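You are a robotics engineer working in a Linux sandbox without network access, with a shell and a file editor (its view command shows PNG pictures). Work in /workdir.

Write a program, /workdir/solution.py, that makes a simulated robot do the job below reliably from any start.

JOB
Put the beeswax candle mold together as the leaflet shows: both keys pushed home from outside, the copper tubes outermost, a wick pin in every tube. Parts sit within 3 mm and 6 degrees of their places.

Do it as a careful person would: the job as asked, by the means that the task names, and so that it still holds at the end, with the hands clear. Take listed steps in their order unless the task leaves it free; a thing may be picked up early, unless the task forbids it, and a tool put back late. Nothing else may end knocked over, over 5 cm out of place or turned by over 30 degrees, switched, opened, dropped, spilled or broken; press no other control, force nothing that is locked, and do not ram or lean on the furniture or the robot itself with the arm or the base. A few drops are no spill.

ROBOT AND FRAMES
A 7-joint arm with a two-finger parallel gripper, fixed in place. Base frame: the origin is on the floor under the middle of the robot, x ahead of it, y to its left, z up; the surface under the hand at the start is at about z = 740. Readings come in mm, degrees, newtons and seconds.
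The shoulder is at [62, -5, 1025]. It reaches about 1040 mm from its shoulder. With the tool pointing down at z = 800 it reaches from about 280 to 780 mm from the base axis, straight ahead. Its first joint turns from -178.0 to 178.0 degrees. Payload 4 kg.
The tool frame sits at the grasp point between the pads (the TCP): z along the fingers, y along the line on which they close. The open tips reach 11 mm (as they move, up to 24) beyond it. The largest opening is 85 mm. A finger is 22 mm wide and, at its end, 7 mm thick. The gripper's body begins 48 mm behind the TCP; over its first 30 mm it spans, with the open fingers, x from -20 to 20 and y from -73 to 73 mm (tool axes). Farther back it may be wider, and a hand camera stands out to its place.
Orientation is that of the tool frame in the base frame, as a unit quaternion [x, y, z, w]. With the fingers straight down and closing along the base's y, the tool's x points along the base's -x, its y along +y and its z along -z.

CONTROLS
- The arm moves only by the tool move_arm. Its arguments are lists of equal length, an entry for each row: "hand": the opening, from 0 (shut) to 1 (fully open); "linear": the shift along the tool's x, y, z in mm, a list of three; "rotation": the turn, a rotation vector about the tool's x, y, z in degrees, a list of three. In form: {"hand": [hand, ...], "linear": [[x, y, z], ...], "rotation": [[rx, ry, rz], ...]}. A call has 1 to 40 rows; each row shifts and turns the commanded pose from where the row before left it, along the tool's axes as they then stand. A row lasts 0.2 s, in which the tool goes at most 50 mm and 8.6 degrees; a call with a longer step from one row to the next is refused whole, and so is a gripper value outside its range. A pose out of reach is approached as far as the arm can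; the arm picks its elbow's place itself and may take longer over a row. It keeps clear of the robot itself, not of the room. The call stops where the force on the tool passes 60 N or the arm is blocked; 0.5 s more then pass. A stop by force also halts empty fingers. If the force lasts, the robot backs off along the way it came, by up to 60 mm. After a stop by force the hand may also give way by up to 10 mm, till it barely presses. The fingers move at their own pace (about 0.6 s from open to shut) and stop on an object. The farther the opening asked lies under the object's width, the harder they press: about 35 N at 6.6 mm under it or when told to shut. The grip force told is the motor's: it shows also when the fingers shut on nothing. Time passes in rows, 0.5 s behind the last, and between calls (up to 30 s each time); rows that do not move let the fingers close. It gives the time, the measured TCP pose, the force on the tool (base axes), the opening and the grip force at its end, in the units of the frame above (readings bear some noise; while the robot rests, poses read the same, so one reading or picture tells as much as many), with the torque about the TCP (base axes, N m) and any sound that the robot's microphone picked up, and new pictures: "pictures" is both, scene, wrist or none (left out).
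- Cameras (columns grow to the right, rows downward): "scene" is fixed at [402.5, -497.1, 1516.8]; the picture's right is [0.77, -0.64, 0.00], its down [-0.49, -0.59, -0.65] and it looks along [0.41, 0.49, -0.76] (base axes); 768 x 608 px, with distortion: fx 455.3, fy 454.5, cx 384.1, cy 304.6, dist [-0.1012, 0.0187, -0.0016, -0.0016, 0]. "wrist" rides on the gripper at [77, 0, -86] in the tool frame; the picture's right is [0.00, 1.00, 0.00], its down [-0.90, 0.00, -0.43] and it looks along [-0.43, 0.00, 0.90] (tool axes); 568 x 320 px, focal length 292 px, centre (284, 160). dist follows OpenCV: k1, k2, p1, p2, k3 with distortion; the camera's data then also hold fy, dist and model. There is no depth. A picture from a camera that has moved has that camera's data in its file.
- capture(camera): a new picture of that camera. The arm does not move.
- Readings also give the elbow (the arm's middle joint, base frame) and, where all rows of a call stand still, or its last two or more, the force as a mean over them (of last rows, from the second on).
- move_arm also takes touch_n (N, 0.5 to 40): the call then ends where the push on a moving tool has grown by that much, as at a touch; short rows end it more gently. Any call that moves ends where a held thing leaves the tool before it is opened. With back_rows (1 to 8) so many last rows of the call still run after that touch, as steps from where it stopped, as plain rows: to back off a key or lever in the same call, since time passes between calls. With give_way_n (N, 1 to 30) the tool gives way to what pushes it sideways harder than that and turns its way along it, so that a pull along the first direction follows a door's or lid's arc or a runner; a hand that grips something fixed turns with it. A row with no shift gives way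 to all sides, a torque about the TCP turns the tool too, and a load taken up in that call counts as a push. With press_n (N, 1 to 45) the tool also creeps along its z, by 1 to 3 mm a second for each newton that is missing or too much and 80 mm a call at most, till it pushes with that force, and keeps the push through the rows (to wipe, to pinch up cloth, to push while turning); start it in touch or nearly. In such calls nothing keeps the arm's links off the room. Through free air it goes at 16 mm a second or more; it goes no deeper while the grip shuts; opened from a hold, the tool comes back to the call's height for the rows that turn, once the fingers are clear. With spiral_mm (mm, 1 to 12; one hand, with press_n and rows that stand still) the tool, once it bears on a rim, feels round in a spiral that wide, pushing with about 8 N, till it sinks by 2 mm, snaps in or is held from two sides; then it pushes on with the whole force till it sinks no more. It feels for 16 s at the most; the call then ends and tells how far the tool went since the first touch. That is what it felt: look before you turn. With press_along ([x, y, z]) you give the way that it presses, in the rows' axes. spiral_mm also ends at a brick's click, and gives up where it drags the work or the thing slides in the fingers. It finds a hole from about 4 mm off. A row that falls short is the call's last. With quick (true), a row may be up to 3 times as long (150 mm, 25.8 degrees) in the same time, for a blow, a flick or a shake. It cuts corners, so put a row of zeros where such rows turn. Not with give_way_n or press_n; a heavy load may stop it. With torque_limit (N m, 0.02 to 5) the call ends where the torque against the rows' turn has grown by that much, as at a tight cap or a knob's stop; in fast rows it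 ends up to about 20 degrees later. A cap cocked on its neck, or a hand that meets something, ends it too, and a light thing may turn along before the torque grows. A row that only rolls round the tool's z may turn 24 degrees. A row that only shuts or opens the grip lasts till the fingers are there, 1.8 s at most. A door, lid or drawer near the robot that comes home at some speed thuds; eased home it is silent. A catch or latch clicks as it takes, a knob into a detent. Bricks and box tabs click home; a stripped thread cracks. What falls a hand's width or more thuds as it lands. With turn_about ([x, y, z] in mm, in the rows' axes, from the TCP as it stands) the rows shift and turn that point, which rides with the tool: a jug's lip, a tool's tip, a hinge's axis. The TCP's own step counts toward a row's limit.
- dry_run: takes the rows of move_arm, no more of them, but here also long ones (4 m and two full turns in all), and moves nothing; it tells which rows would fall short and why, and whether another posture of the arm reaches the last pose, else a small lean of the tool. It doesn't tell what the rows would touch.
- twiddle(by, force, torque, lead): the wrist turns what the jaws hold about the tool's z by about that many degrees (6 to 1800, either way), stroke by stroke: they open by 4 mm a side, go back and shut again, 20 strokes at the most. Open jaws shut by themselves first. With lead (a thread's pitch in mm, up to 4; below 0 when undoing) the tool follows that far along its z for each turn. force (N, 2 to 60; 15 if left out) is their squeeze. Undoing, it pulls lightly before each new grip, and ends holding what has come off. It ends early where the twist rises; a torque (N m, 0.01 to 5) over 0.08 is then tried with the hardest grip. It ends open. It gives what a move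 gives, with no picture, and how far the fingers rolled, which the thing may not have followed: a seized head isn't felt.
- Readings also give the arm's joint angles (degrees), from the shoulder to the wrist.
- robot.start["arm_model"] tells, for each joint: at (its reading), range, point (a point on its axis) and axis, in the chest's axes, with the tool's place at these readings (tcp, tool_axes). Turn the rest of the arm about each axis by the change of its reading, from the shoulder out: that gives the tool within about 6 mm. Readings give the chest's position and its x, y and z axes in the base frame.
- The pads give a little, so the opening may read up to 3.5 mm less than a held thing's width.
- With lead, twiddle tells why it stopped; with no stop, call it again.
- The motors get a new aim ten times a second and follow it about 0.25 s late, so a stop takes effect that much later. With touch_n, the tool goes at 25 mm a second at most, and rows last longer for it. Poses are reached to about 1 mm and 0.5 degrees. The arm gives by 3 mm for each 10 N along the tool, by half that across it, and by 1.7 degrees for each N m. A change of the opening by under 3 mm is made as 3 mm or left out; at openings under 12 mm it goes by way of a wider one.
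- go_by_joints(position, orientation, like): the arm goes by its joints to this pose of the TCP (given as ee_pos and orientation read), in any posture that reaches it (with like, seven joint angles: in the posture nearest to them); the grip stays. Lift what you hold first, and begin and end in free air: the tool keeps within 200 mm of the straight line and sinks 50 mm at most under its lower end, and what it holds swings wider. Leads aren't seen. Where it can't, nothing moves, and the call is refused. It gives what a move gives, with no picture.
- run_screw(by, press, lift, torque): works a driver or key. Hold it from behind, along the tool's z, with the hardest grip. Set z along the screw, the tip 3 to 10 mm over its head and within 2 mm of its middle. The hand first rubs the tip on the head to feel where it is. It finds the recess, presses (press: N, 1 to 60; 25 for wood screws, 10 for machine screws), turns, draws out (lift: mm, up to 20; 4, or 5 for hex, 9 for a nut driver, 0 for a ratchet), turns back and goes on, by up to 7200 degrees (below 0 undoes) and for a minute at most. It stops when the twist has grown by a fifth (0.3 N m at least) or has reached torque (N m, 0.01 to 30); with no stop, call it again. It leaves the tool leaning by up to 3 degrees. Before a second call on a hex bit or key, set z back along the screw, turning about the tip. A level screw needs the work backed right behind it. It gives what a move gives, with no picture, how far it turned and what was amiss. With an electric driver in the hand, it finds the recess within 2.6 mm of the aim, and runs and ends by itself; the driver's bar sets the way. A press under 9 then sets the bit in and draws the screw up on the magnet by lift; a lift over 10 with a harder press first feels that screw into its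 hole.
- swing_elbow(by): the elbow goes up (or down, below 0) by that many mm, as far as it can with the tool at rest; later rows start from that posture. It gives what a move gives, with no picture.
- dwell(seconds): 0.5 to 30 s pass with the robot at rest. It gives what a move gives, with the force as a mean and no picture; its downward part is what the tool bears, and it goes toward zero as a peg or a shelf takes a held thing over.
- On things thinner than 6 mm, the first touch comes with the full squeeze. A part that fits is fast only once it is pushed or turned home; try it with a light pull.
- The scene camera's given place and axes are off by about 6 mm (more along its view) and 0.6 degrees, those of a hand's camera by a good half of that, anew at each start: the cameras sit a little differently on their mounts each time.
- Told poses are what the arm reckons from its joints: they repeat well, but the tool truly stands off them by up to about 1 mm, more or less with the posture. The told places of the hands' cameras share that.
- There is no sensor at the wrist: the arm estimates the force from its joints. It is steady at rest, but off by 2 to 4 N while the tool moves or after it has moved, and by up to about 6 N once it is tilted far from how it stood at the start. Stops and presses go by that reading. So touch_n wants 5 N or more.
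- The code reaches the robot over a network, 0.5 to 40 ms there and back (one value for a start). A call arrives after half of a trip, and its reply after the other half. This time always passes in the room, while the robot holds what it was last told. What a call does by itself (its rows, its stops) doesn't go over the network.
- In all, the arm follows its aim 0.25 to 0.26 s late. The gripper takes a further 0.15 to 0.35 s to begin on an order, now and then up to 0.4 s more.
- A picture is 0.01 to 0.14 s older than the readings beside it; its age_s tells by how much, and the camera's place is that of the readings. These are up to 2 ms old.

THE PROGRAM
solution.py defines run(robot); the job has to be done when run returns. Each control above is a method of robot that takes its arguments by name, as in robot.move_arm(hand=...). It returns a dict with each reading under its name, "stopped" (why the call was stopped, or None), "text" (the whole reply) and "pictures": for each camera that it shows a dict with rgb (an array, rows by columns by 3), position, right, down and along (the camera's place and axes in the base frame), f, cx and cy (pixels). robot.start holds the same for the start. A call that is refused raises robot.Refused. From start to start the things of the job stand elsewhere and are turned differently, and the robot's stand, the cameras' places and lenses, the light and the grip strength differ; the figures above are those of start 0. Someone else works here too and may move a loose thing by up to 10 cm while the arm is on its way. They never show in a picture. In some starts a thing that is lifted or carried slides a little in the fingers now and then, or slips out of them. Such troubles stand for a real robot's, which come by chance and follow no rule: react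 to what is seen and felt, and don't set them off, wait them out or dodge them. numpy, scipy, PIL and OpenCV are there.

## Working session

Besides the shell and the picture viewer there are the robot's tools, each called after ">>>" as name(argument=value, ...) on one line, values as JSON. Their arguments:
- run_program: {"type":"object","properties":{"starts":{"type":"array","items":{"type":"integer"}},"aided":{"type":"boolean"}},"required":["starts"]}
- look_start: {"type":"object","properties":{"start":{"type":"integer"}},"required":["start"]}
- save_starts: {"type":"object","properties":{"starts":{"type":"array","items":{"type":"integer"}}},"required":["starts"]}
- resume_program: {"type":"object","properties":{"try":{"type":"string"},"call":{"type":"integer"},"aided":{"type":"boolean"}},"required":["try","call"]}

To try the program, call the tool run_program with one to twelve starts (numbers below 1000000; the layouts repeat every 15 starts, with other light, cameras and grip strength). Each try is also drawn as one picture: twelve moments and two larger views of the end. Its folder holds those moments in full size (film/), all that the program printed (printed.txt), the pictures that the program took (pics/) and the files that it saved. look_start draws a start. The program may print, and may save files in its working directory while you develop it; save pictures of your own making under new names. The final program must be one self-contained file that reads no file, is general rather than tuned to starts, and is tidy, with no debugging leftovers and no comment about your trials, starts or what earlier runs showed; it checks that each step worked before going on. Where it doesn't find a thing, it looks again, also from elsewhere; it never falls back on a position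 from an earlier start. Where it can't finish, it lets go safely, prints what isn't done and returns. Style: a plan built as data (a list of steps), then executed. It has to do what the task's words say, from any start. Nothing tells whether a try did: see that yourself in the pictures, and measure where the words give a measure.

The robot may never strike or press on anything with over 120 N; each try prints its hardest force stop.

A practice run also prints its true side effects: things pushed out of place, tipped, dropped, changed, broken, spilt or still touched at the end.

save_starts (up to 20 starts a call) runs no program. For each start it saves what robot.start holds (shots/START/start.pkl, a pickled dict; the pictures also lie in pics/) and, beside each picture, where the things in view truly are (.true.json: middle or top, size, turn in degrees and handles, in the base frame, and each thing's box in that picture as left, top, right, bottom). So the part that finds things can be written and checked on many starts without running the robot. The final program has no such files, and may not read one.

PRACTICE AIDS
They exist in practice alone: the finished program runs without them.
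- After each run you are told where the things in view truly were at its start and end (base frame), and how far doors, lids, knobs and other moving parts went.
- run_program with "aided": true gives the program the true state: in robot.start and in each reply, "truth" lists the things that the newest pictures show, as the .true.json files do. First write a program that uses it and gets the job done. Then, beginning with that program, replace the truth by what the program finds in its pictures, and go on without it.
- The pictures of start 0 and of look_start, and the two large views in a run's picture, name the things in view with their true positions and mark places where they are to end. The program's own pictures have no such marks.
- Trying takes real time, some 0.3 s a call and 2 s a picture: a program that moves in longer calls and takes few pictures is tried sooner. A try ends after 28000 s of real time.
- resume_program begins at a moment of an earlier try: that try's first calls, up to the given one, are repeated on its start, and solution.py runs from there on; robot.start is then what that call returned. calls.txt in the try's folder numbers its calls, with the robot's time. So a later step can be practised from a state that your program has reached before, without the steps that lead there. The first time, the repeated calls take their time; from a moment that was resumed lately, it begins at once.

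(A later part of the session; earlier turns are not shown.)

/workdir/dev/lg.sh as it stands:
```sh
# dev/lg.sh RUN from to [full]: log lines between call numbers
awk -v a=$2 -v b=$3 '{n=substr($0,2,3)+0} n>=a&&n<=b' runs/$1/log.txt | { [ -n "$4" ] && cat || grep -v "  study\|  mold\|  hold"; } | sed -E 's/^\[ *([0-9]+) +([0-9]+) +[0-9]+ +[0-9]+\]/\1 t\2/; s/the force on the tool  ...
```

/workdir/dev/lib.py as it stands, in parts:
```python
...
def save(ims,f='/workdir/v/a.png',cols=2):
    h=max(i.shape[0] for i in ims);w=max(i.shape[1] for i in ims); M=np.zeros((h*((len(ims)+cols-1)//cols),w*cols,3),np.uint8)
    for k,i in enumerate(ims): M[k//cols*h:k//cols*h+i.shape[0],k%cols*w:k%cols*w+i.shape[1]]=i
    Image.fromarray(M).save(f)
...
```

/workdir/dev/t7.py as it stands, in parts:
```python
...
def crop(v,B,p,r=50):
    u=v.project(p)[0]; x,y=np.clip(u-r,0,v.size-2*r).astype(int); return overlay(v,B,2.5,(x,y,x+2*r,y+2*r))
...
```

```bash
cd /workdir; cat src/70_job.py; cat dev/hooks.py dev/stress.py
```

```text
# ---------------------------------------------------------------- the job

@dataclass(eq=False)
class Step:
    """A stage of the leaflet, within which the order is free, and the method of Job that does the step. For a part
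    also its kind, its pose relative to the base, where it enters (in its own axes) and how early it may be let go."""
    stage: int
    name: str
    action: str
    kind: str = None
    local: np.ndarray = None
    entry: np.ndarray = None
    early: float = 0.0


PLAN = [
    Step(1, "survey of the table", "explore"),
    Step(2, "sealing strip", "assemble", "strip", pose((0, 0, 12)), 20 * Z, 3),
    *[Step(3, f"end {i + 1}", "assemble", "end", pose((x, 0, 61.5)), 28 * Z, 6) for i, x in enumerate((-END_X, END_X))],
    Step(4, "top", "assemble", "top", pose((0, 0, 93.5)), 50 * Z, 4),
    *[Step(5, f"key {i + 1}", "assemble", "key", spin(Z, a) @ pose((END_X + 5, 0, 110.7)), 32 * X, 8)
      for i, a in enumerate((180, 0))],
    Step(5, "check of the keys", "inspect"),
    *[Step(6, f"tube {i + 1}", "assemble", "copper" if i in (0, 5) else "pewter", pose((x, 0, 60.5)), 104 * Z, 9)
      for i, x in enumerate(TUBE_X)],
    *[Step(7, f"wick pin {i + 1}", "assemble", "pin", pose((x, 0, 82.5)), 97 * Z, 6) for i, x in enumerate(TUBE_X)],
    Step(7, "last check", "inspect"),
]

ROUNDS = 4
ATTEMPTS = 10
KEY_SPAN = (-12.0, 24.0)  # from the tenon's inner face to the back of a key that is home
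PARK_STANCES = {"key": [UPRIGHT, turn(Y, 90)], "end": [turn(Y, 90)], "pewter": [turn(Y, 86.5)], "copper": [turn(Y, 86.5)],
                "pin": [STANCES["pin"][1]], "strip": [UPRIGHT, turn(X, 40), turn(X, -40)]}


class Job(Hand):
    """Decides what to do next for a step, until its part is seen to sit in its place."""

    def __init__(self, robot):
        super().__init__(robot)
        self.done, self.misses = {}, Counter()

    def place_of(self, step):
        return Place(self.one("base"), step.local, step.entry, step.early)

    def haunts(self, kind):
        return super().haunts(kind) + [self.place_of(step).pose for step in self.left(PLAN) if step.kind == kind]

    def berth(self, thing, place=None, grain=15, least=CLEAR):
        return Berth(self.planner, thing, place or resting(thing.pose), grain, least)

    def choose(self, kind, place):
        """The handiest of the loose parts of a kind, or None."""
        def loose():
            return [thing for thing in self.things if thing.kind == kind and thing.place is None]

        if not loose():
            self.survey()
        if not loose():
            return None
        things = sorted(loose(), key=lambda thing: (angle(thing.pose[:3, 2], Z) // 10, np.linalg.norm(thing.pose[:2, 3])))
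        near = (thing for thing in things if apart(kind, thing.pose, place.pose) < 25)
        direct = (thing for thing in things if best_grasp(self.berth(thing), self.berth(thing, place)))
        return next(itertools.chain(near, direct, (thing for thing in things if best_grasp(self.berth(thing))), things))

    def stopovers(self, thing):
        """Places where a part can be set down for a new grip: its homes, then free spots on the table."""
        bodies = self.bodies(thing)
        for home in self.homes(thing.kind) if thing.kind != "pin" else []:
            if clearance(thing.shape, home.pose, self.bodies(thing, home.carrier), -FAR)[0] > 3:
                yield home
        for spot in self.planner.free_spots(thing, self.table_top):
            for stance, yaw in itertools.product(PARK_STANCES.get(thing.kind, [UPRIGHT]), (180, 135, 225, 90, 270, 45, 315, 0)):
                R = turn(Z, heading(spot) + yaw) @ stance
                T = pose(spot - thing.shape.lowest(pose(R=R)) * Z, R)
                if clearance(thing.shape, T, bodies, -FAR)[0] > 10 and self.table_top.distance(apply(T, thing.shape.corners)).max() < -15:
                    yield Place(None, T, 20 * R[2], 2)

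    def plan(self, thing, place, grains=(15, 5), least=CLEAR):
        """A grasp that takes the part to its place, or else to a stopover from which it gets there, or None."""
        fallback = None
        for grain in grains:
            source, goal = self.berth(thing, None, grain, least), self.berth(thing, place, grain)
            if not best_grasp(source):
                continue
            direct = best_grasp(source, goal)
            if direct:
                return direct
            for stopover in self.stopovers(thing):
                first = best_grasp(source, self.berth(thing, stopover, grain))
                if first and best_grasp(self.berth(thing, resting(stopover.pose)), self.berth(thing, place)):
                    return first
                fallback = fallback or first
        return fallback

    def set_aside(self):
        """Puts the held part down wherever that is safe."""
        stopover = next((place for place in self.stopovers(self.held) if self.dock_at(place)), None)
        try:
            if stopover:
                return self.put(stopover)
        except Trouble:
            self.check_grip()
        spot = self.planner.free_spots(self.held, self.table_top)[0]
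        T = self.arm.aim @ self.hold
        above = shifted(self.arm.aim, (spot - T[:3, 3]) * (1, 1, 0) + max(0, TABLE + TALLEST - self.held.shape.lowest(T)) * Z)
        self.go(self.planner.within_reach(above))
        drop = TABLE - 5 - self.held.shape.lowest(self.arm.aim @ self.hold)
        self.arm.move(shifted(self.arm.aim, drop * Z), step=6, touch_n=TOUCH)
        self.held.astray = True
        self.release(self.arm.width + 14, self.arm.tool @ self.hold)

    def in_slot(self, thing, place):
        """Whether the part is a key whose shank has entered its tenon."""
        return thing.kind == "key" and thing.shape.distance(apply(inv(thing.pose) @ place.pose, (0, 0, -4.5))) < 0

    def push_home(self, key, place):
        """Drives a key in with one finger behind its head and the other behind the tenon."""
        span = np.ptp(KEY_SPAN)
        astride = max((place.pose @ pose((np.mean(KEY_SPAN), 0, 3.5 + tip_reach(span)), pointing(-Z, yaw)) for yaw in (90, -90)),
                      key=self.arm.kinematics.room)
        self.arm.grip(span + 20)
        view = self.go(shifted(astride, 30 * Z))
        score, T = self.study(key, [view], [place.pose @ pose(out * X) for out in range(0, 24, 4)], stiffness((3, 3, 0.3), 2))
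        if not seen_enough(key.kind, 1.3 * score):
            raise Trouble("the key is not to be seen in its slot")
        out = max(0, (inv(place.pose) @ T)[0, 3])
        tool = shifted(astride, out / 2 * unit(place.way))
        self.arm.opening = span + out + 17
        self.arm.move(shifted(tool, 30 * Z), settle=2)
        if self.arm.move(tool, step=6, settle=1, touch_n=TOUCH):
            raise Trouble("the fingers met something on their way to the key")
        self.arm.grip(span - 10)
        if abs(self.arm.width - span) > 2:
            raise Trouble("the key did not go home")
        key.pose = place.pose
        self.arm.grip(span + 20)
        self.back_off()

    def sits(self, thing, place, views):
        """Whether the pictures show a part in its place; it then belongs to the mold.
        The first checks of a part ask for more than the job does."""
        goal = min((place.pose @ twist for twist in equivalents(thing.kind, place.pose, 15)),
                   key=lambda T: angle(T[:3, 0], thing.pose[:3, 0]))
        score, thing.pose = self.study(thing, views, [shifted(goal, unit(place.way) * by) for by in (0, 5, 11)])
        error = difference(thing.pose, goal)
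        tilt = angle(thing.pose[:3, 2], goal[:3, 2]) if thing.kind in ROUND else np.degrees(np.linalg.norm(error[3:]))
        self.verdict = score, error[:3].round(1), round(tilt, 1), round(np.degrees(error[5]), 1)
        limit = 2.4 if self.misses[thing] < 3 else 3.0
        thing.place = None
        if seen_enough(thing.kind, score) and np.linalg.norm(error[:3] / (1, 1, 1.25)) < limit and tilt < 2 * limit:
            thing.place, thing.pose = inv(place.carrier.pose) @ goal, goal
        self.misses[thing] += thing.place is None
        return thing.place is not None

    def seated(self, thing, place):
        """Looks at a part that is about at its place, having pushed it home if it is a key."""
        if self.in_slot(thing, place):
            self.push_home(thing, place)
        if apart(thing.kind, thing.pose, place.pose) > 5:
            return False
        views = self.close_looks(thing)
        self.check_mold(views)
        return self.sits(thing, place, views)

    def advance(self, thing, place):
        """Takes a part to its place, or else to where it is easier to take. False if there is no way to."""
        grasp = self.plan(thing, place)
        push = None if grasp else best_push(self.planner, thing, self.table_top)
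        if push:
            self.shove(thing, *push)
            return True
        grasp = grasp or self.plan(thing, place, (5,), GRAZING)
        if grasp:
            self.pick(thing, grasp)
            self.deliver(place, grasp.place)
        return bool(grasp)

    def deliver(self, *places):
        place = next((place for place in places if self.dock_at(place)), None)
        if place:
            self.put(place)
        else:
            self.set_aside()

    def assemble(self, step):
        """Brings a part to its place. After a trouble it tries the place once more, and then a new grip."""
        place, thing, troubles = self.place_of(step), None, 0
        if self.held:
            self.set_aside()
        for _ in range(ATTEMPTS):
            try:
                if self.held and troubles % 2:
                    self.deliver(place)
                elif self.held:
                    self.set_aside()
                else:
                    if troubles == 4:
                        troubles += 1
                        self.survey()
                    thing = thing if thing in self.things else self.choose(step.kind, place)
                    if not thing:
                        print(f"{step.name}: no {step.kind} is in sight")
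                        break
                    self.locate(thing)
                    if not self.in_slot(thing, place) and not self.advance(thing, place):
                        print(f"{step.name}: the {step.kind} cannot be grasped where it is")
                        break
                if self.seated(thing, place):
                    self.done[step] = thing
                    break
            except Trouble as trouble:
                print(f"{step.name}: {trouble}")
                troubles += 1
                self.recover()

    def recover(self):
        try:
            self.check_grip()
        except Trouble as trouble:
            print(trouble)
        if not self.held:
            self.arm.grip(max(self.arm.opening, self.arm.width + 10))
        self.back_off()
        self.straighten()

    def explore(self, step):
        self.survey()
        self.done[step] = None

    def inspect(self, check):
        """Looks the mold over, and reopens the steps whose parts are not seen in place even from close by."""
        earlier = PLAN[:PLAN.index(check)]
        if self.left(earlier):
            return
        views = self.look_round(self.one("top"), 260, (0, 90, 180, 270))
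        self.check_mold(views)
        for step in earlier:
            if step.kind in ("key", *ROUND):
                thing, place = self.done[step], self.place_of(step)
                if not (self.sits(thing, place, views) or self.sits(thing, place, self.close_looks(thing))):
                    print(f"{step.name}: not in its place any more")
                    del self.done[step]
        if not self.left(earlier):
            self.done[check] = None

    def left(self, steps):
        return [step for step in steps if step not in self.done]

    def execute(self, plan):
        """Works through the stages, going over the open steps a few times; stops at a stage that stays unfinished."""
        for stage in sorted({step.stage for step in plan}):
            due = [step for step in plan if step.stage <= stage]
            for step in ROUNDS * due:
                try:
                    if step not in self.done:
                        getattr(self, step.action)(step)
                except (Trouble, ValueError) as trouble:
                    print(f"{step.name}: {trouble}")
            if self.left(due):
                return

    def withdraw(self):
        """Lets go of whatever is held and lifts the hand clear."""
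        try:
            if self.held:
                self.set_aside()
            self.rise()
        except Trouble as trouble:
            print(trouble)


def run(robot):
    job = Job(robot)
    job.execute(PLAN)
    job.withdraw()
    left = [step.name for step in job.left(PLAN)]
    print("Not done: " + ", ".join(left) if left else "The mold is assembled.")


# ---- dev hooks
import time,pickle,builtins,traceback,os
np.set_printoptions(precision=1,suppress=True,linewidth=200)
_T0=time.time(); _J=[None]; _N=[0]
def log(*a):
    j=_J[0]; pre=f'[{_N[0]:3d} {j.arm.reply["t"]:4.0f} {time.time()-_T0:4.0f} {time.process_time():3.0f}]' if j else ''
    with open('log.txt','a') as f: builtins.print(pre,*a,file=f)
def print(*a): builtins.print(*a); log('PRINT',*a)
def dd(A,B,R=np.eye(3)): d=difference(A,B); return f'{R.T@d[:3]} {np.degrees(R.T@d[3:])}'
def _overlay(v,bodies,name):
    im=cv2.resize(v.rgb,None,fx=2,fy=2,interpolation=cv2.INTER_CUBIC)
    for k,(sh,T) in enumerate(bodies):
        for u in (v.edges(sh,T,v.cover([b for j,b in enumerate(bodies) if j!=k]))[1]+.5)*2-.5: cv2.circle(im,(int(round(u[0])),int(round(u[1]))),1,(0,255,255),-1)
    cv2.imwrite(f'o{_N[0]:03d}_{name}.jpg',im[...,::-1])
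def _wrap(cls,name,after=None,before=None):
    f=getattr(cls,name)
    def g(self,*a,**k):
        pre=before(self,*a,**k) if before else None
        r=f(self,*a,**k)
        if after: after(self,r,pre,*a,**k)
        return r
    setattr(cls,name,g)
def _read(self,r,pre,reply):
    if reply is not self.robot.start: _N[0]+=1
    t=reply.get('text','')
    if reply.get('stopped') or 'out of reach' in t or 'sound' in t.lower():
        log('   reply',reply.get('stopped'),'|',' '.join(l for l in t.split('\n') if 'out of reach' in l or 'sound' in l.lower())[:160],'F',self.force,'w',self.width)
_wrap(Arm,'read',_read)
_wrap(Bench,'__init__',lambda self,r,p,*a:_J.__setitem__(0,self))
def _state(self,name): pickle.dump((self.mount,[(t.kind,t.pose,t.place) for t in self.things],self.table_top.corners),open(f's{_N[0]:03d}_{name}.pkl','wb'))
_wrap(Bench,'survey',lambda self,*a:(log('survey',dd(self.mount[0],np.eye(4)),{k:sum(t.kind==k for t in self.things) for k in INVENTORY if sum(t.kind==k for t in self.things)!=INVENTORY[k]}),_state(self,'survey')))
_wrap(Hand,'locate',lambda self,r,pre,th,*a,**k:log('locate',th.kind,th.pose[:3,3],'up',(100*th.pose[:3,2]).round(),'moved',round(float(apart(th.kind,th.pose,pre)),1),'q',round(self.score,2)),lambda self,th,*a,**k:th.pose)
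_wrap(Hand,'study',lambda self,r,pre,th,*a,**k:log('  study',th.kind,round(r[0],2),dd(r[1],th.pose)))
_wrap(Job,'sits',lambda self,r,pre,th,*a:log('SEATED' if r else 'NOT SEATED',th.kind,round(self.verdict[0],2),*self.verdict[1:]))
def _ch(self,r,pre,view): log('  hold',[int(100*q) for q in self.scores],dd(self.hold,pre),'w',self.arm.width); _overlay(view,[self.held.body]+[t.body for t in self.mold if t.kind in('base','top','end')],'hold')
_wrap(Hand,'check_hold',_ch,lambda self,v:self.hold)
_wrap(Bench,'fit_mold',lambda self,r,pre,*a,**k:log('  mold',round(r,2),dd(self.one('base').pose,pre,pre[:3,:3])),lambda self,*a,**k:self.one('base').pose)
def _pk(self,th,g):
    a=th.pose@g.take.twist@inv(g.hold); K=self.arm.kinematics
    log(f'pick {th.kind} cost {g.cost:.1f} at {g.pinch.centre} w{g.pinch.width} tilt {angle(a[:3,2],-Z):.0f} open {g.take.opening:.0f} room {K.room(a):.0f} to',g.place.carrier and g.place.carrier.kind,g.place.pose[:3,3])
def _pt(self,pl):
    d=self.dock_at(pl); a=pl.pose@d.twist@inv(self.hold); K=self.arm.kinematics
    log(f'put cost {d.cost:.1f} tilt {angle(a[:3,2],-Z):.0f} open {d.opening:.0f} early {d.early} room {K.room(a):.0f} on',pl.carrier and pl.carrier.kind)
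_wrap(Hand,'put',None,_pt)
_wrap(Job,'push_home',lambda self,*a:log('  squeezed'))
_wrap(Hand,'shove',None,lambda self,th,tool,shift:log('SHOVE',th.kind,th.pose[:3,3],shift,tool[:3,2]))
_wrap(Job,'set_aside',None,lambda self:log('SET ASIDE'))
_wrap(Hand,'after_insert',lambda self,r,pre,short,inward,goal:log('  insert short',round(short,1),'F',self.arm.force,dd(self.arm.tool,goal,goal[:3,:3])))
_wrap(Hand,'pick',None,_pk)
_wrap(Bench,'straighten',None,lambda self:self.arm.wound and log('WOUND',self.arm.reply['joint angles']))
_wrap(Job,'inspect',None,lambda self,step:log('=====',step.name))
_wrap(Hand,'check_rod',lambda self,r,pre:(log('  ROD',dd(self.hold,pre)),_overlay(self.view,[(self.held.shape,self.view.tool@self.hold)],'rod')),lambda self:self.hold)
_wrap(Job,'assemble',None,lambda self,step:(log('=====',step.name),_state(self,step.name.replace(' ',''))))
if os.path.exists('/workdir/dev/resume.txt'):
    _sv=Bench.survey
    def _resumed(self):
        Bench.survey=_sv
        if self.arm.robot.start['t']<1: return self.survey()
        m,th,area=pickle.load(open(open('/workdir/dev/resume.txt').read().strip(),'rb'))
        self.mount[0]=m[0]; self.things[:]=[Thing(*t) for t in th]; self.table_top=Solid(area); self.picture()
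        for s in list(PLAN):
            for t in self.things:
                if t.place is not None and t.kind==s.kind and np.linalg.norm((t.place-s.local)[:3,3])<4: t.place[:3,3]=s.local[:3,3]; self.done[s]=t
        self.move_mold(self.one('base').pose)
        if any(s.stage>5 for s in self.done): self.done[[s for s in PLAN if s.action=='inspect'][0]]=None
    Bench.survey=_resumed


# ---- dev stress: lets chosen parts fall half way to their place
_DROPS={k:int(n) for k,n in (w.split(':') for w in open('/workdir/dev/stress.txt').read().split())}; _SEEN=Counter(); _deliver=Job.deliver
def _dropping(self,*places):
    k=self.held.kind; _SEEN[k]+=1
    if _DROPS.get(k)==_SEEN[k]:
        place=next((p for p in places if self.dock_at(p)),None)
        if place:
            B=shifted(place.pose@self.dock_at(place).twist@inv(self.hold),place.way); A=self.arm.aim
            wp=self.planner.route(A,B,self.arm.width,self.bodies(self.held),self.load)
            P=[T for a,b in zip([A]+wp,wp) for T in self.arm.kinematics.line(a,b,30)]
            u=np.random.default_rng(int(abs(A[0,3]*100))).uniform(.3,.8)
            self.arm.follow(P[:max(1,int(u*len(P)))]); log('STRESS DROP',k,self.arm.tool[:3,3]); w=self.arm.opening
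            self.arm.grip(w+22); self.arm.grip(w); self.check_grip()
    return _deliver(self,*places)
Job.deliver=_dropping
```

```bash
cd /workdir; sh dev/lg.sh 020_start76 85 135 full; ls runs/020_start76 | head -40
```

```text
85 t295   hold [66, 67, 67, 66, 67] [ 0.1  0.1 -0.2] [ 0.   0.1 -0. ] w 57.7
85 t295   mold 0.66 [ 0.  -0.2  0. ] [0. 0. 0.]
86 t298   insert short 1.0 F [-0.2  1.1  2.4] [ 1.3  0.3 -0.8] [-0.2  0.2  0.1]
90 t306   mold 0.84 [-0.3  0.2  0. ] [ 0.  0. -0.]
90 t306   study top 0.86 [ 0.9 -0.5  0.3] [ 0.4  0.1 -0.1]
90 t306 SEATED top 0.86 [ 0.5 -0.4  0.3] 0.4 -0.1
90 t306 ===== key 1
92 t313   study key 0.82 [-0.1 -0.3 -0.3] [1.2 0.4 0.2]
92 t313 locate key [502.5 413.7 749.5] up [  1.  -0. 100.] moved 0.8 q 0.82
92 t313 pick key cost 1.9 at (0, 0, -4.5) w48 tilt 1 open 68 room 41 to None [500. 300. 750.]
94 t321   study key 0.73 [0.1 0.9 0. ] [ 0.  -0.1  0.1]
97 t326   hold [50, 59, 58, 59, 32] [ 0.  -0.2  1.2] [ 0.   2.1 -0. ] w 48.1
97 t326 put cost 0.1 tilt 2 open 68 early 0 room 33 on None
98 t333   hold [58, 58, 58, 58, 57] [-0. -0.  0.] [ 0.  -0.1  0. ] w 48.1
99 t334    reply stopped in row 5: TOUCH |  F [-0.7 -0.7  0.8] w 48.1
99 t334   insert short -0.2 F [-0.7 -0.7  0.8] [-0.3  0.2  0.2] [ 0.  -0.  -0.4]
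103 t343   study key 0.67 [ 0.3 -0.2  0.3] [ 0.2 -0.1  1. ]
103 t343   study key 0.67 [ 0.3 -0.2  0.3] [ 0.2 -0.   1. ]
103 t343 locate key [500.3 299.8 750.3] up [ -0.  -0. 100.] moved 0.8 q 0.67
103 t343 pick key cost 1.5 at (16.5, 0, 0) w18 tilt 15 open 38 room 28 to base [723.  237.4 862.7]
105 t348   study key 0.65 [ 0.3 -0.3 -0. ] [-0.   0.1 -0.2]
108 t354   hold [36, 37, 37, 37, 37] [-0.6 -0.   0.2] [0.  1.2 0. ] w 17.9
108 t354 put cost 0.5 tilt 14 open 38 early 4.0 room 46 on base
109 t361   hold [61, 61, 61, 34, 62] [ 0.2 -0.  -0.5] [-0.  -0.9  0. ] w 17.9
109 t361   mold 0.06 [0.4 0.1 0. ] [ 0.  0. -0.]
111 t368   mold 0.77 [-0.3  0.1  0. ] [ 0.   0.  -0.1]
112 t373   hold [61, 60, 36, 60, 56] [-0.2 -0.1  0. ] [-0.   0.2  0.1] w 17.9
112 t373   mold 0.05 [ 0.4 -0.1  0. ] [0. 0. 0.]
113 t375   insert short 0.5 F [3.  0.1 0.4] [ 0.9  0.1 -1.3] [0.  0.1 0.2]
117 t383   study key 0.13 [11.9  3.3  0. ] [ 0.5 -1.1 -0.8]
117 t383 PRINT key 1: the key is not to be seen in its slot
119 t386    reply None | OOR: row 1 (row 1: joint 4 at its end (1 is at the shoulder); short by 12.0 mm and 0.0 degrees) F [ 0.7 -0.5 -1.2] w 66.0
121 t391   study key 0.05 [ 0.6  0.4 -1.1] [ 0.2 -2.  -1.2]
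121 t391   study key 0.15 [21.7 13.7 -4.6] [-25.2 148.3 -98.4]
124 t400   study key 0.06 [ 0.9  1.3 -0.2] [ 1.5 -0.   1.5]
124 t400   study key 0.73 [  63.2   75.5 -113.5] [-84.8 -24.1 -14.3]
126 t417   study key 0.71 [-1.7 -0.2  0.4] [-3.8  8.4  1.6]
126 t417   study key 0.73 [-1.9 -0.2  0.3] [-3.8  9.5  1.5]
126 t417 locate key [784.6 312.5 749.5] up [-14.  99.  -1.] moved 165.2 q 0.73
126 t417 SHOVE key [784.6 312.5 749.5] [-2.9 19.8  0. ] [ 0.5 -0.5 -0.7]
132 t438   study key 0.17 [ 0.1 -0.1  0.5] [-2.5 -0.3 -1.2]
132 t438   study key 0.75 [14.9 -7.2 -1. ] [  0.9  -0.4 -32.9]
132 t438 locate key [796.6 325.5 748.5] up [42. 91.  1.] moved 28.3 q 0.75
132 t438 SHOVE key [796.6 325.5 748.5] [-90.9  41.7   0. ] [ 0.4 -0.  -0.9]
calls.txt
film
film.png
log.txt
o029_hold.jpg
o030_hold.jpg
o040_hold.jpg
o042_hold.jpg
o055_hold.jpg
o056_hold.jpg
o070_hold.jpg
o071_hold.jpg
o083_hold.jpg
o085_hold.jpg
o097_hold.jpg
o098_hold.jpg
o108_hold.jpg
o109_hold.jpg
o112_hold.jpg
o184_hold.jpg
o185_hold.jpg
pics
printed.txt
s022_sealingstrip.pkl
s022_survey.pkl
s047_end1.pkl
s061_end2.pkl
s076_top.pkl
s090_key1.pkl
s177_key2.pkl
s197_key1.pkl
s258_key1.pkl
s310_key1.pkl
solution.py
```

```bash
cd /workdir; sh dev/lg.sh 020_start75 0 2000 | grep -v "^.*locate\|SEATED \|insert short" | head -150
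```

```text
22 t89 survey [ 0.3  0.6 12.1] [ 0.3  0.2 -0.1] {}
22 t89 ===== sealing strip
25 t126 pick strip cost 1.0 at (0, 0, 4) w30 tilt 0 open 50 room 16 to base [588.1 134.2 764. ]
30 t140 put cost 0.3 tilt 1 open 50 early 3 room 33 on base
30 t140 PRINT sealing strip: no clear way for the hand
31 t142 put cost 0.3 tilt 1 open 50 early 3 room 33 on base
38 t164 ===== end 1
40 t170 pick end cost 0.2 at (0, 0, 48) w14 tilt 0 open 34 room 39 to base [678.9  58.7 813.5]
45 t182 put cost 0.1 tilt 0 open 34 early 0 room 41 on base
51 t196 ===== end 2
54 t205 pick end cost 0.9 at (0, 0, 48) w14 tilt 15 open 34 room 29 to base [497.5 210.5 813.5]
59 t217 put cost 0.3 tilt 15 open 34 early 0 room 36 on base
65 t234 ===== top
68 t248 pick top cost 1.0 at (0, 0, 0) w56 tilt 11 open 76 room 24 to base [588.6 133.8 845.5]
73 t259 put cost 0.4 tilt 15 open 76 early 0 room 31 on base
80 t280 ===== key 1
82 t288 pick key cost 0.5 at (16.5, 0, 0) w18 tilt 0 open 38 room 39 to base [682.7  54.8 862.7]
87 t298 put cost 0.3 tilt 0 open 38 early 0 room 37 on base
98 t325   squeezed
100 t329 ===== key 2
102 t335 pick key cost 0.5 at (16.5, 0, 0) w18 tilt 1 open 38 room 39 to base [493.4 213.  862.7]
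107 t344 put cost 0.3 tilt 1 open 38 early 0 room 38 on base
119 t372   squeezed
121 t377 ===== check of the keys
125 t389 ===== tube 1
127 t397 pick copper cost 0.3 at (0, 0, 47) w28.4 tilt 0 open 48 room 38 to base [653.   80.4 812.5]
132 t409 put cost 0.2 tilt 0 open 48 early 0 room 45 on base
138 t427 ===== tube 2
140 t435 pick pewter cost 0.3 at (0, 0, 47) w28.4 tilt 0 open 48 room 42 to base [628.  100.7 812.5]
145 t443 put cost 0.3 tilt 0 open 48 early 0 room 47 on base
151 t464 ===== tube 3
153 t470 pick pewter cost 0.3 at (0, 0, 47) w28.4 tilt 0 open 48 room 45 to base [603.8 121.4 812.5]
158 t482 put cost 0.3 tilt 0 open 48 early 0 room 48 on base
164 t503 ===== tube 4
166 t510 pick pewter cost 0.3 at (0, 0, 47) w28.4 tilt 0 open 48 room 48 to base [579.4 141.9 812.5]
171 t522 put cost 0.3 tilt 0 open 48 early 0 room 45 on base
177 t543 ===== tube 5
179 t550 pick pewter cost 8.3 at (0, 0, 47) w28.4 tilt 30 open 48 room 0 to base [555.2 162.3 812.5]
184 t563 put cost 4.4 tilt 58 open 48 early 9 room 31 on base
190 t585 ===== tube 6
193 t598 pick copper cost 10.1 at (0, 0, 0) w20.4 tilt 19 open 32 room 37 to rack [ 509.7 -268.5  802.1]
198 t617 put cost 6.8 tilt 75 open 40 early 0 room 20 on rack
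207 t646 pick copper cost 0.3 at (0, 0, 47) w28.4 tilt 0 open 48 room 42 to base [530.4 182.6 812.5]
212 t657 put cost 0.3 tilt 0 open 48 early 0 room 41 on base
218 t677 ===== wick pin 1
220 t684 pick pin cost 0.2 at (0, 0, 48) w14.8 tilt 0 open 35 room 46 to base [652.6  79.9 834.5]
225 t695 put cost 0.1 tilt 0 open 35 early 0 room 41 on base
231 t711 ===== wick pin 2
234 t719 pick pin cost 0.2 at (0, 0, 48) w14.8 tilt 0 open 35 room 42 to base [628.2 100.9 834.5]
240 t733 STRESS DROP pin [ 640.5  -46.5 1025.1]
242 t735 PRINT wick pin 2: the pin slipped out of the fingers
249 t755 pick pin cost 1.3 at (0, 0, 48) w14.8 tilt 7 open 35 room 33 to base [628.2 100.9 834.5]
254 t780 put cost 0.5 tilt 10 open 35 early 0 room 48 on base
256 t785    reply stopped in row 5: TOUCH |  F [0.1 1.  0.4] w 14.8
258 t789   ROD [14.1  0.   0.2] [-0. 18.  0.]
264 t805 ===== wick pin 3
266 t812 pick pin cost 0.2 at (0, 0, 48) w14.8 tilt 0 open 35 room 37 to base [603.9 121.5 834.5]
271 t823 put cost 0.1 tilt 0 open 35 early 0 room 47 on base
277 t840 ===== wick pin 4
279 t846 pick pin cost 0.2 at (0, 0, 48) w14.8 tilt 0 open 35 room 35 to base [579.2 142.  834.5]
284 t856 put cost 0.2 tilt 1 open 35 early 0 room 48 on base
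290 t872 ===== wick pin 5
292 t880 pick pin cost 0.2 at (0, 0, 48) w14.8 tilt 0 open 35 room 28 to base [554.7 162.6 834.5]
298 t899 put cost 0.2 tilt 0 open 35 early 0 room 46 on base
304 t916 ===== wick pin 6
306 t924 pick pin cost 1.1 at (0, 0, 48) w14.8 tilt 15 open 35 room 34 to base [530.1 183.2 834.5]
308 t928    reply None | OOR: row 1 F [-1.1 -0.7  1.2] w 34.8
312 t940 put cost 0.6 tilt 15 open 35 early 3.0 room 40 on base
313 t946    reply None | OOR: row 24 (row 24: joint 6, 7 at its end (1 is at the shoulder); short by 8.0 mm and 2.0 degrees) F [1.6 0.  2.2] w 14.8
313 t946 PRINT wick pin 6: the arm stopped on its way: fell short
314 t947    reply None | OOR: row 1 (row 1: joint 6, 7 at its end (1 is at the shoulder); short by 7.0 mm and 0.0 degrees) F [ 1.8 -0.4  1.6] w 14.8
314 t947 put cost 0.6 tilt 15 open 35 early 3.0 room 40 on base
315 t948    reply None | OOR: row 1 F [ 1.9 -0.6  1.5] w 14.8
316 t949    reply None | OOR: row 2 (row 2: joint 6, 7 at its end (1 is at the shoulder); short by 17.0 mm and 5.0 degrees) F [ 1.3 -0.6  2. ] w 14.8
316 t949 PRINT wick pin 6: the arm stopped on its way: fell short
317 t950    reply None | OOR: row 1 (row 1: joint 6, 7 at its end (1 is at the shoulder); short by 7.0 mm and 0.0 degrees) F [1.  0.  2.4] w 14.8
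317 t950 SET ASIDE
318 t950    reply None | OOR: row 1 F [ 1.1 -0.2  2.4] w 14.8
320 t962    reply stopped in row 35: TOUCH |  F [-0.3  0.   2. ] w 14.8
323 t967    reply None | OOR: row 1 F [ 1.4 -0.7  0.9] w 28.9
325 t974 PRINT wick pin 6: swing_elbow was refused: 436.60170871603236 is not a number from -400 to 400
327 t976 WOUND [102.0, 87.5, 145.6, 122.6, 128.1, -80.4, -159.8]
334 t1011 PRINT wick pin 6: the pin is not where it was
358 t1080    reply None | OOR: row 1 (row 1: the arm would meet the robot's body; short by 30.0 mm and 0.0 degrees) F [-1.4 -0.9  2.4] w 48.9
358 t1080 PRINT wick pin 6: the arm stopped on its way: fell short
360 t1082    reply None | OOR: row 1 (row 1: the arm would meet the robot's body; short by 11.0 mm and 0.0 degrees) F [-1.4 -0.9  2.4] w 58.8
361 t1083    reply None | OOR: row 1 (row 1: the arm would meet the robot's body; short by 35.0 mm and 0.0 degrees) F [-1.5 -1.   2.7] w 58.8
383 t1160 survey [ 0.5  0.2 11.9] [ 0.2  0.2 -0.1] {'pin': 5}
383 t1160 PRINT wick pin 6: no pin is in sight
383 t1160 ===== last check
383 t1160 ===== wick pin 6
405 t1249    reply None | OOR: row 1 (row 1: the arm would meet the robot's body; short by 30.0 mm and 0.0 degrees) F [-0.2 -0.6  1.8] w 58.8
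405 t1249 PRINT wick pin 6: the arm stopped on its way: fell short
407 t1251    reply None | OOR: row 1 (row 1: the arm would meet the robot's body; short by 11.0 mm and 0.0 degrees) F [-0.2 -0.4  1.8] w 68.9
408 t1252    reply None | OOR: row 1 (row 1: the arm would meet the robot's body; short by 35.0 mm and 0.0 degrees) F [-0.3 -0.7  1.8] w 68.9
429 t1324 survey [ 0.8  0.4 12. ] [ 0.3  0.1 -0.1] {'pin': 5}
429 t1324 PRINT wick pin 6: no pin is in sight
429 t1324 ===== last check
429 t1324 ===== wick pin 6
451 t1414 survey [ 0.9  0.4 12.2] [ 0.3  0.1 -0.1] {'pin': 5}
451 t1414 PRINT wick pin 6: no pin is in sight
451 t1414 ===== last check
451 t1414 ===== wick pin 6
473 t1505 survey [ 0.8 -0.1 12.1] [ 0.2  0.1 -0.1] {'pin': 5}
473 t1505 PRINT wick pin 6: no pin is in sight
473 t1505 ===== last check
474 t1522 PRINT Not done: wick pin 6, last check
```

```bash
cd /workdir; sed -n 100,120p runs/020_start76/calls.txt | cut -c1-200; ls runs/020_start76/pics | sed -n 55,80p; cat dev/poses.py; cat dev/mont.py
```

```text
100 335.6 s move_arm
101 336.9 s move_arm
102 338.8 s move_arm
103 343.3 s move_arm
104 345.9 s move_arm
105 348.2 s move_arm
106 350.8 s move_arm
107 352.1 s move_arm
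108 353.6 s move_arm
109 361.2 s move_arm
110 365.7 s move_arm
111 368.5 s move_arm
112 373.1 s move_arm
113 375.2 s move_arm
114 376.3 s move_arm
115 377.6 s move_arm
116 378.8 s move_arm
117 383.4 s move_arm
118 384.8 s move_arm
119 385.5 s move_arm
120 388.2 s move_arm
046_wrist.json
046_wrist.png
047_wrist.json
047_wrist.png
048_wrist.json
048_wrist.png
051_wrist.json
051_wrist.png
055_wrist.json
055_wrist.png
056_wrist.json
056_wrist.png
057_wrist.json
057_wrist.png
061_wrist.json
061_wrist.png
062_wrist.json
062_wrist.png
063_wrist.json
063_wrist.png
066_wrist.json
066_wrist.png
067_wrist.json
067_wrist.png
070_wrist.json
070_wrist.png
# python dev/poses.py RUN from to : tool poses of the pictures
exec(open('/workdir/dev/lib.py').read())
for f in sorted(glob.glob(f'/workdir/runs/{sys.argv[1]}/pics/*_wrist.json')):
    n=int(os.path.basename(f).split('_')[0])
    if int(sys.argv[2])<=n<=int(sys.argv[3]):
        j=json.load(open(f)); T=pose(j['position'],np.column_stack([j['right'],j['down'],j['along']]))@inv(CAM); print(n,T[:3,3].round(),'z',T[:3,2].round(2),'x',T[:3,0].round(2))
import sys,pickle,numpy as np
from PIL import Image, ImageDraw
def load(f):
    return Image.fromarray(pickle.load(open(f,'rb'))['pic']['rgb']) if f.endswith('pkl') else Image.open(f).convert('RGB')
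out,cols,scale=sys.argv[1],int(sys.argv[2]),float(sys.argv[3])
fs=sys.argv[4:]; crop=None
if fs[0].startswith('crop='): crop=[int(v) for v in fs[0][5:].split(',')]; fs=fs[1:]
ims=[load(f) for f in fs]
if crop: ims=[i.crop(crop) for i in ims]
w,h=int(max(i.width for i in ims)*scale),int(max(i.height for i in ims)*scale)
M=Image.new('RGB',(w*cols,h*((len(ims)+cols-1)//cols)))
for k,i in enumerate(ims):
    j=i.resize((int(i.width*scale),int(i.height*scale)),Image.LANCZOS); ImageDraw.Draw(j).text((3,3),fs[k].split('/')[-1],fill=(255,255,0))
    M.paste(j,((k%cols)*w,(k//cols)*h))
M.save(out)
```

```bash
cd /workdir; python dev/poses.py 020_start76 100 125; ls runs/020_start76/film
```

```text
101 [603. 504. 876.] z [-0.33  0.66 -0.67] x [0.35 0.75 0.56]
103 [544. 606. 824.] z [ 0.3   0.16 -0.94] x [ 0.92 -0.3   0.25]
107 [546. 616. 799.] z [ 0.3   0.16 -0.94] x [ 0.92 -0.3   0.25]
108 [620. 206. 925.] z [-0.07 -0.02 -1.  ] x [-0.2   0.98 -0.  ]
109 [602. 197. 911.] z [ 0.18  0.3  -0.94] x [0.94 0.21 0.25]
113 [605. 187. 904.] z [ 0.18  0.29 -0.94] x [0.94 0.21 0.25]
114 [ 591.  158. 1004.] z [ 0.09  0.29 -0.95] x [0.28 0.91 0.3 ]
115 [ 592.  261. 1003.] z [ 0.08 -0.33 -0.94] x [ 0.26  0.92 -0.3 ]
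116 [492. 426. 845.] z [ 0.07 -0.33 -0.94] x [ 0.24  0.92 -0.31]
117 [518. 367. 834.] z [-0.22  0.29 -0.93] x [0.36 0.91 0.2 ]
120 [502. 414. 811.] z [-0.01  0.   -1.  ] x [ 0.11 -0.99 -0.  ]
123 [503. 415. 796.] z [-0.01  0.   -1.  ] x [ 0.11 -0.99 -0.  ]
124 [500. 300. 788.] z [-0.01 -0.03 -1.  ] x [ 0.24  0.97 -0.03]
00_0s.png
01_34s.png
02_72s.png
03_155s.png
04_196s.png
05_251s.png
06_315s.png
07_395s.png
08_501s.png
09_690s.png
10_855s.png
11_1054s.png
```

```bash
cd /workdir; python dev/poses.py 020_start76 126 160; python dev/mont.py v/a.png 2 0.8 runs/020_start76/o109_hold.jpg runs/020_start76/o112_hold.jpg
```

```text
128 [501. 300. 813.] z [-0.01 -0.03 -1.  ] x [ 0.24  0.97 -0.03]
129 [484. 279. 844.] z [ 0.06 -0.02 -1.  ] x [ 0.22  0.98 -0.  ]
130 [487. 290. 846.] z [ 0.32  0.06 -0.95] x [-0.93  0.19 -0.3 ]
132 [490. 302. 815.] z [-0.25  0.07 -0.97] x [-0.94  0.22  0.26]
136 [490. 302. 791.] z [-0.25  0.06 -0.97] x [-0.94  0.22  0.26]
137 [765. 250. 882.] z [ 0.23  0.07 -0.97] x [0.93 0.28 0.24]
138 [548. 152. 907.] z [ 0.34  0.3  -0.89] x [0.08 0.94 0.34]
139 [605. 260. 916.] z [ 0.02 -0.32 -0.95] x [ 0.07  0.95 -0.32]
140 [765. 249. 882.] z [ 0.25  0.07 -0.97] x [0.93 0.27 0.26]
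144 [737. 241. 927.] z [ 0.24  0.07 -0.97] x [0.93 0.27 0.25]
146 [727. 238. 918.] z [ 0.01  0.   -1.  ] x [-0.28  0.96 -0.  ]
148 [727. 238. 918.] z [ 0.01  0.   -1.  ] x [-0.28  0.96 -0.  ]
149 [715. 218. 957.] z [ 0.06 -0.02 -1.  ] x [ 0.21  0.98 -0.  ]
150 [715. 167. 926.] z [ 0.06  0.57 -0.82] x [0.21 0.79 0.57]
151 [ 713.  115. 1088.] z [ 0.08  0.57 -0.82] x [0.26 0.78 0.56]
153 [ 656.  247. 1111.] z [ 0.3   0.07 -0.95] x [0.21 0.97 0.14]
154 [ 693.  202. 1116.] z [ 0.2   0.22 -0.96] x [0.65 0.7  0.3 ]
155 [743. 302. 834.] z [ 0.46 -0.13 -0.88] x [ 0.08  0.99 -0.1 ]
156 [752. 339. 835.] z [ 0.33 -0.05 -0.94] x [ 0.32 -0.93  0.17]
159 [776. 294. 815.] z [ 0.53 -0.47 -0.71] x [0.85 0.27 0.45]
```

View /workdir/v/a.png

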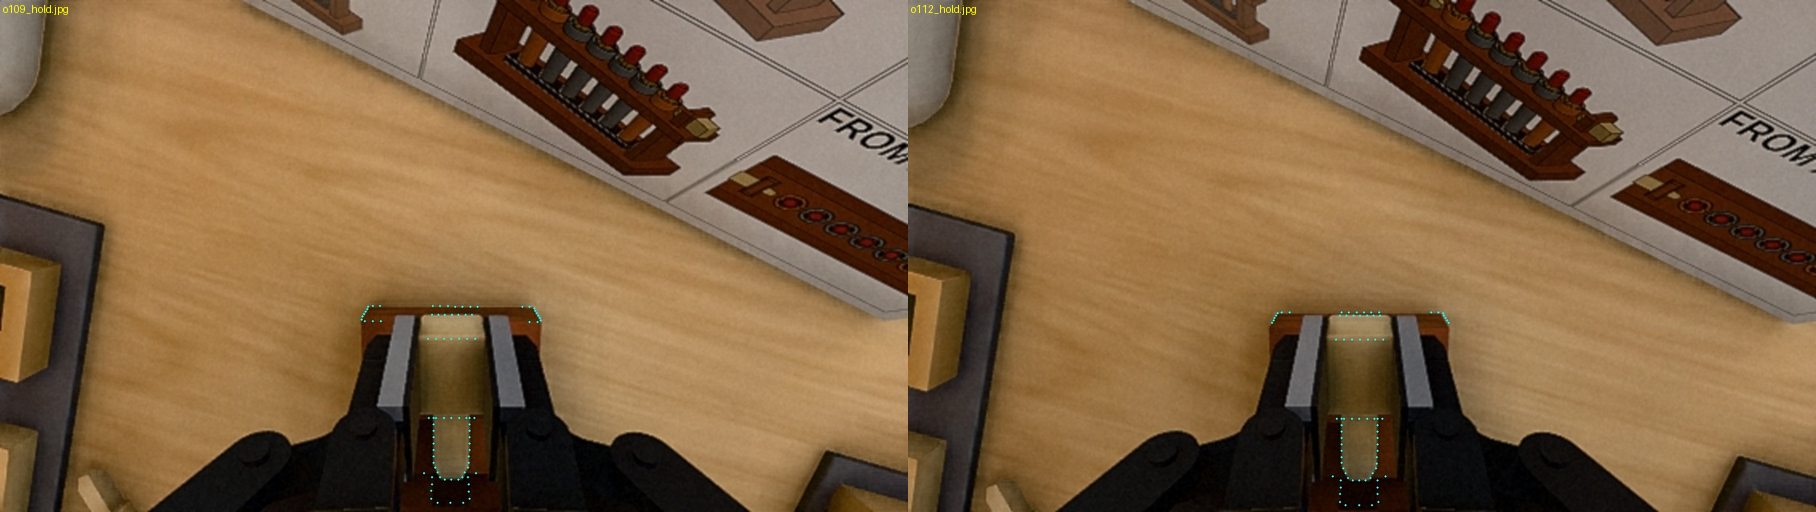

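```bash
cd /workdir; P=runs/020_start76/pics; python dev/mont.py v/a.png 3 1.0 $P/138_wrist.png $P/139_wrist.png $P/140_wrist.png $P/144_wrist.png $P/146_wrist.png $P/149_wrist.png
```

```text
(no output)
```

View /workdir/v/a.png

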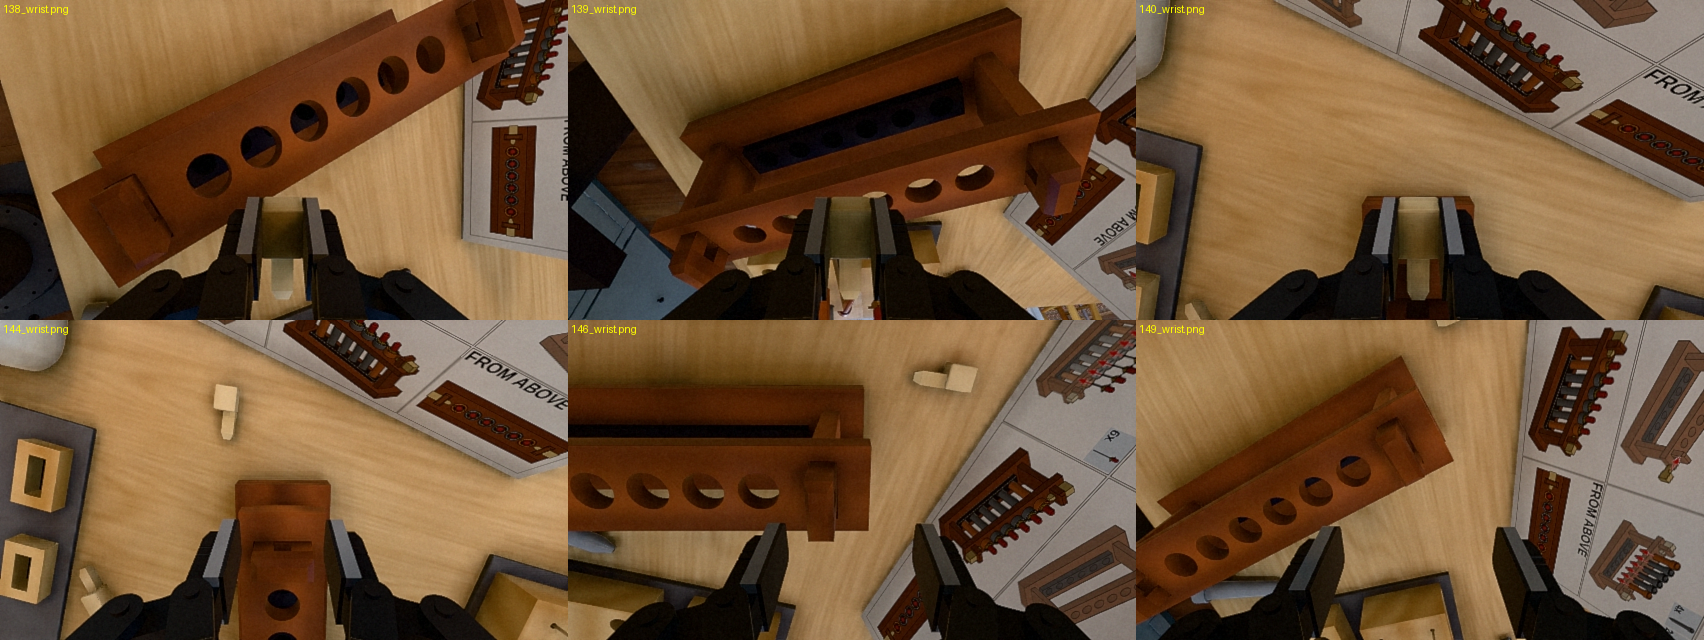

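```bash
cd /workdir; python - <<'E'
from PIL import Image
import numpy as np
P='runs/020_start76/'
ims=[]
for f,s in (('pics/136_wrist.png',1),('pics/140_wrist.png',1),('o112_hold.jpg',2),('pics/144_wrist.png',1)):
    i=Image.open(P+f).convert('RGB').crop([int(v*s) for v in (214,150,354,320)]).resize((420,510),Image.BICUBIC)
    ims.append((255*(np.array(i)/255)**0.55).astype('uint8'))
Image.fromarray(np.hstack(ims)).save('v/a.png')
E
grep -h -B6 -A6 "insert short" runs/0{17,18,20}*/log.txt | grep -A7 "hold.*w 1[78]" | grep "insert short" | cut -c1-150 | head -50
```

```text
[ 89  296  509  69]   insert short 2.3 F [-0.9  1.5  0.8] [-2.4 -0.4 -1.5] [-0.1 -0.6 -0. ]
[110  351  605  73]   insert short -0.3 F [2.3 1.5 2.5] [ 0.   0.5 -1. ] [ 0.  -0.2  0. ]
[ 89  296  484  57]   insert short 0.2 F [-2.2 -2.4  5.3] [-0.2 -0.2 -1.5] [0.1 0.2 0. ]
[109  346  563  58]   insert short -0.8 F [ 0.5  0.3 -0.1] [ 0.7  0.2 -0.4] [-0.1  0.1  0.1]
[ 99  316  542  64]   insert short 14.1 F [ 1.7 -1.9 -0.1] [-14.1  -0.2  -1.3] [0.3 0.  0.1]
[101  319  551  65]   insert short 12.4 F [ 1.3 -0.7  3.7] [-12.3  -0.2  -1.1] [ 0.2 -0.1  0. ]
[107  336  592  65]   insert short 0.4 F [-3.   0.1  7.1] [-0.3 -0.  -2. ] [ 0.2 -0.4  0.1]
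[137  415  721  70]   insert short -0.8 F [ 0.2 -1.8  0.8] [-0.3 -0.7  0.7] [ 0.2  0.2 -0.2]
[157  468  813  72]   insert short -1.2 F [ 0.9 -1.3 -0.7] [-0.5  0.1  1.1] [0.2 0.  0.1]
[192  610 1015 113]   insert short -1.0 F [ 0.2  0.4 -1.6] [-0.8  0.1 -0.7] [ 0.3 -0.2 -0. ]
[266  877 1459 172]   insert short -0.5 F [ 0.1 -0.7  0.5] [-0.4  0.5  0.4] [ 0. -0.  0.]
[111  340  589  54]   insert short -1.2 F [-1.3  0.8  0.6] [-0.2  0.4  1.1] [-0.  -0.1 -0.2]
[131  394  680  56]   insert short -0.9 F [-1.6 -0.5  0.8] [-0.6 -0.1  0.8] [ 0.1  0.  -0. ]
[171  544  898  88]   insert short 0.2 F [-1.8 -0.4  3.1] [-0.6  0.3 -0.4] [-0.3  0.2  0.2]
[190  603 1003  91]   insert short -0.8 F [-0.9  0.  -0.9] [0.  0.  0.8] [ 0.1  0.  -0.2]
[201  629 1041  93]   insert short -0.9 F [-3.2  0.3 -2.1] [ 0.9 -0.2  0.2] [-0.1  0.2  0.1]
[221  681 1120  95]   insert short -1.5 F [2.  0.  2.8] [-1.3 -0.1 -0.8] [ 0.1 -0.3  0.1]
[108  380 1255 133]   insert short -0.8 F [-0.6  1.6  0.5] [ 0.8  0.3 -0.2] [ 0.2 -0.2 -0.3]
[128  435 1315 134]   insert short -0.8 F [0.8 0.  1.1] [ 0.8  0.6 -0.1] [ 0.1 -0.  -0.1]
[114  374 1291 136]   insert short -0.7 F [ 1.6 -1.2  0. ] [-0.4 -0.2  0.7] [-0.   0.3  0.3]
[127  422 1349 145]   insert short -0.6 F [ 0.6 -0.3  1.9] [-0.6  0.4  0.2] [ 0.1  0.1 -0.2]
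[151  487 1420 152]   insert short -0.9 F [ 1.1 -2.3  0.4] [-0.9 -0.3 -0.1] [ 0.1  0.  -0.3]
[171  538 1479 154]   insert short -1.1 F [ 1.  -2.6  2.2] [-1.1 -0.7 -0. ] [-0.3 -0.1  0.1]
[120  370 1281 118]   insert short -0.5 F [-1.   0.   0.5] [0.5 0.1 0.5] [ 0.1  0.1 -0.1]
[141  424 1342 121]   insert short -0.7 F [-0.7 -3.7  2.4] [ 0.6 -0.2 -0.9] [-0.   0.1 -0.2]
[ 89  306  462  81]   insert short -0.7 F [1.3 0.4 0.9] [-0.7 -0.5 -0.9] [-0.1 -0.1 -0.3]
[110  354  516  84]   insert short -0.3 F [-1.4  2.5  1.7] [0.3 0.5 0.3] [-0.2 -0.4 -0.1]
[113  375  520  80]   insert short 0.5 F [3.  0.1 0.4] [ 0.9  0.1 -1.3] [0.  0.1 0.2]
[186  629  820 135]   insert short -0.7 F [-3.1 -2.4  3.4] [ 0.7 -0.3 -0.8] [-0.1 -0.1 -0.2]
[139  464  666 121]   insert short -0.4 F [0.1 1.6 0. ] [0.4 0.1 0.1] [0.  0.1 0. ]
[159  511  715 123]   insert short -1.5 F [-0.2 -1.7  0.3] [1.5 1.  0.7] [-0.2 -0.1 -0.1]
[ 91  316  475  89]   insert short 1.1 F [ 1.4 -0.6  3.9] [ 1.1 -0.1 -1.6] [0.1 0.3 0.2]
[112  371  540  91]   insert short -0.8 F [0.  1.5 3.5] [ 0.8 -0.  -1. ] [ 0.  -0.3  0.1]
[ 92  306  451  76]   insert short -0.1 F [-1.   3.   2.5] [ 0.2 -0.2 -0.4] [-0.1 -0.4 -0.1]
[113  354  506  79]   insert short -0.7 F [1.1 0.3 0.8] [0.7 0.3 0.1] [ 0.  -0.3  0.2]
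```

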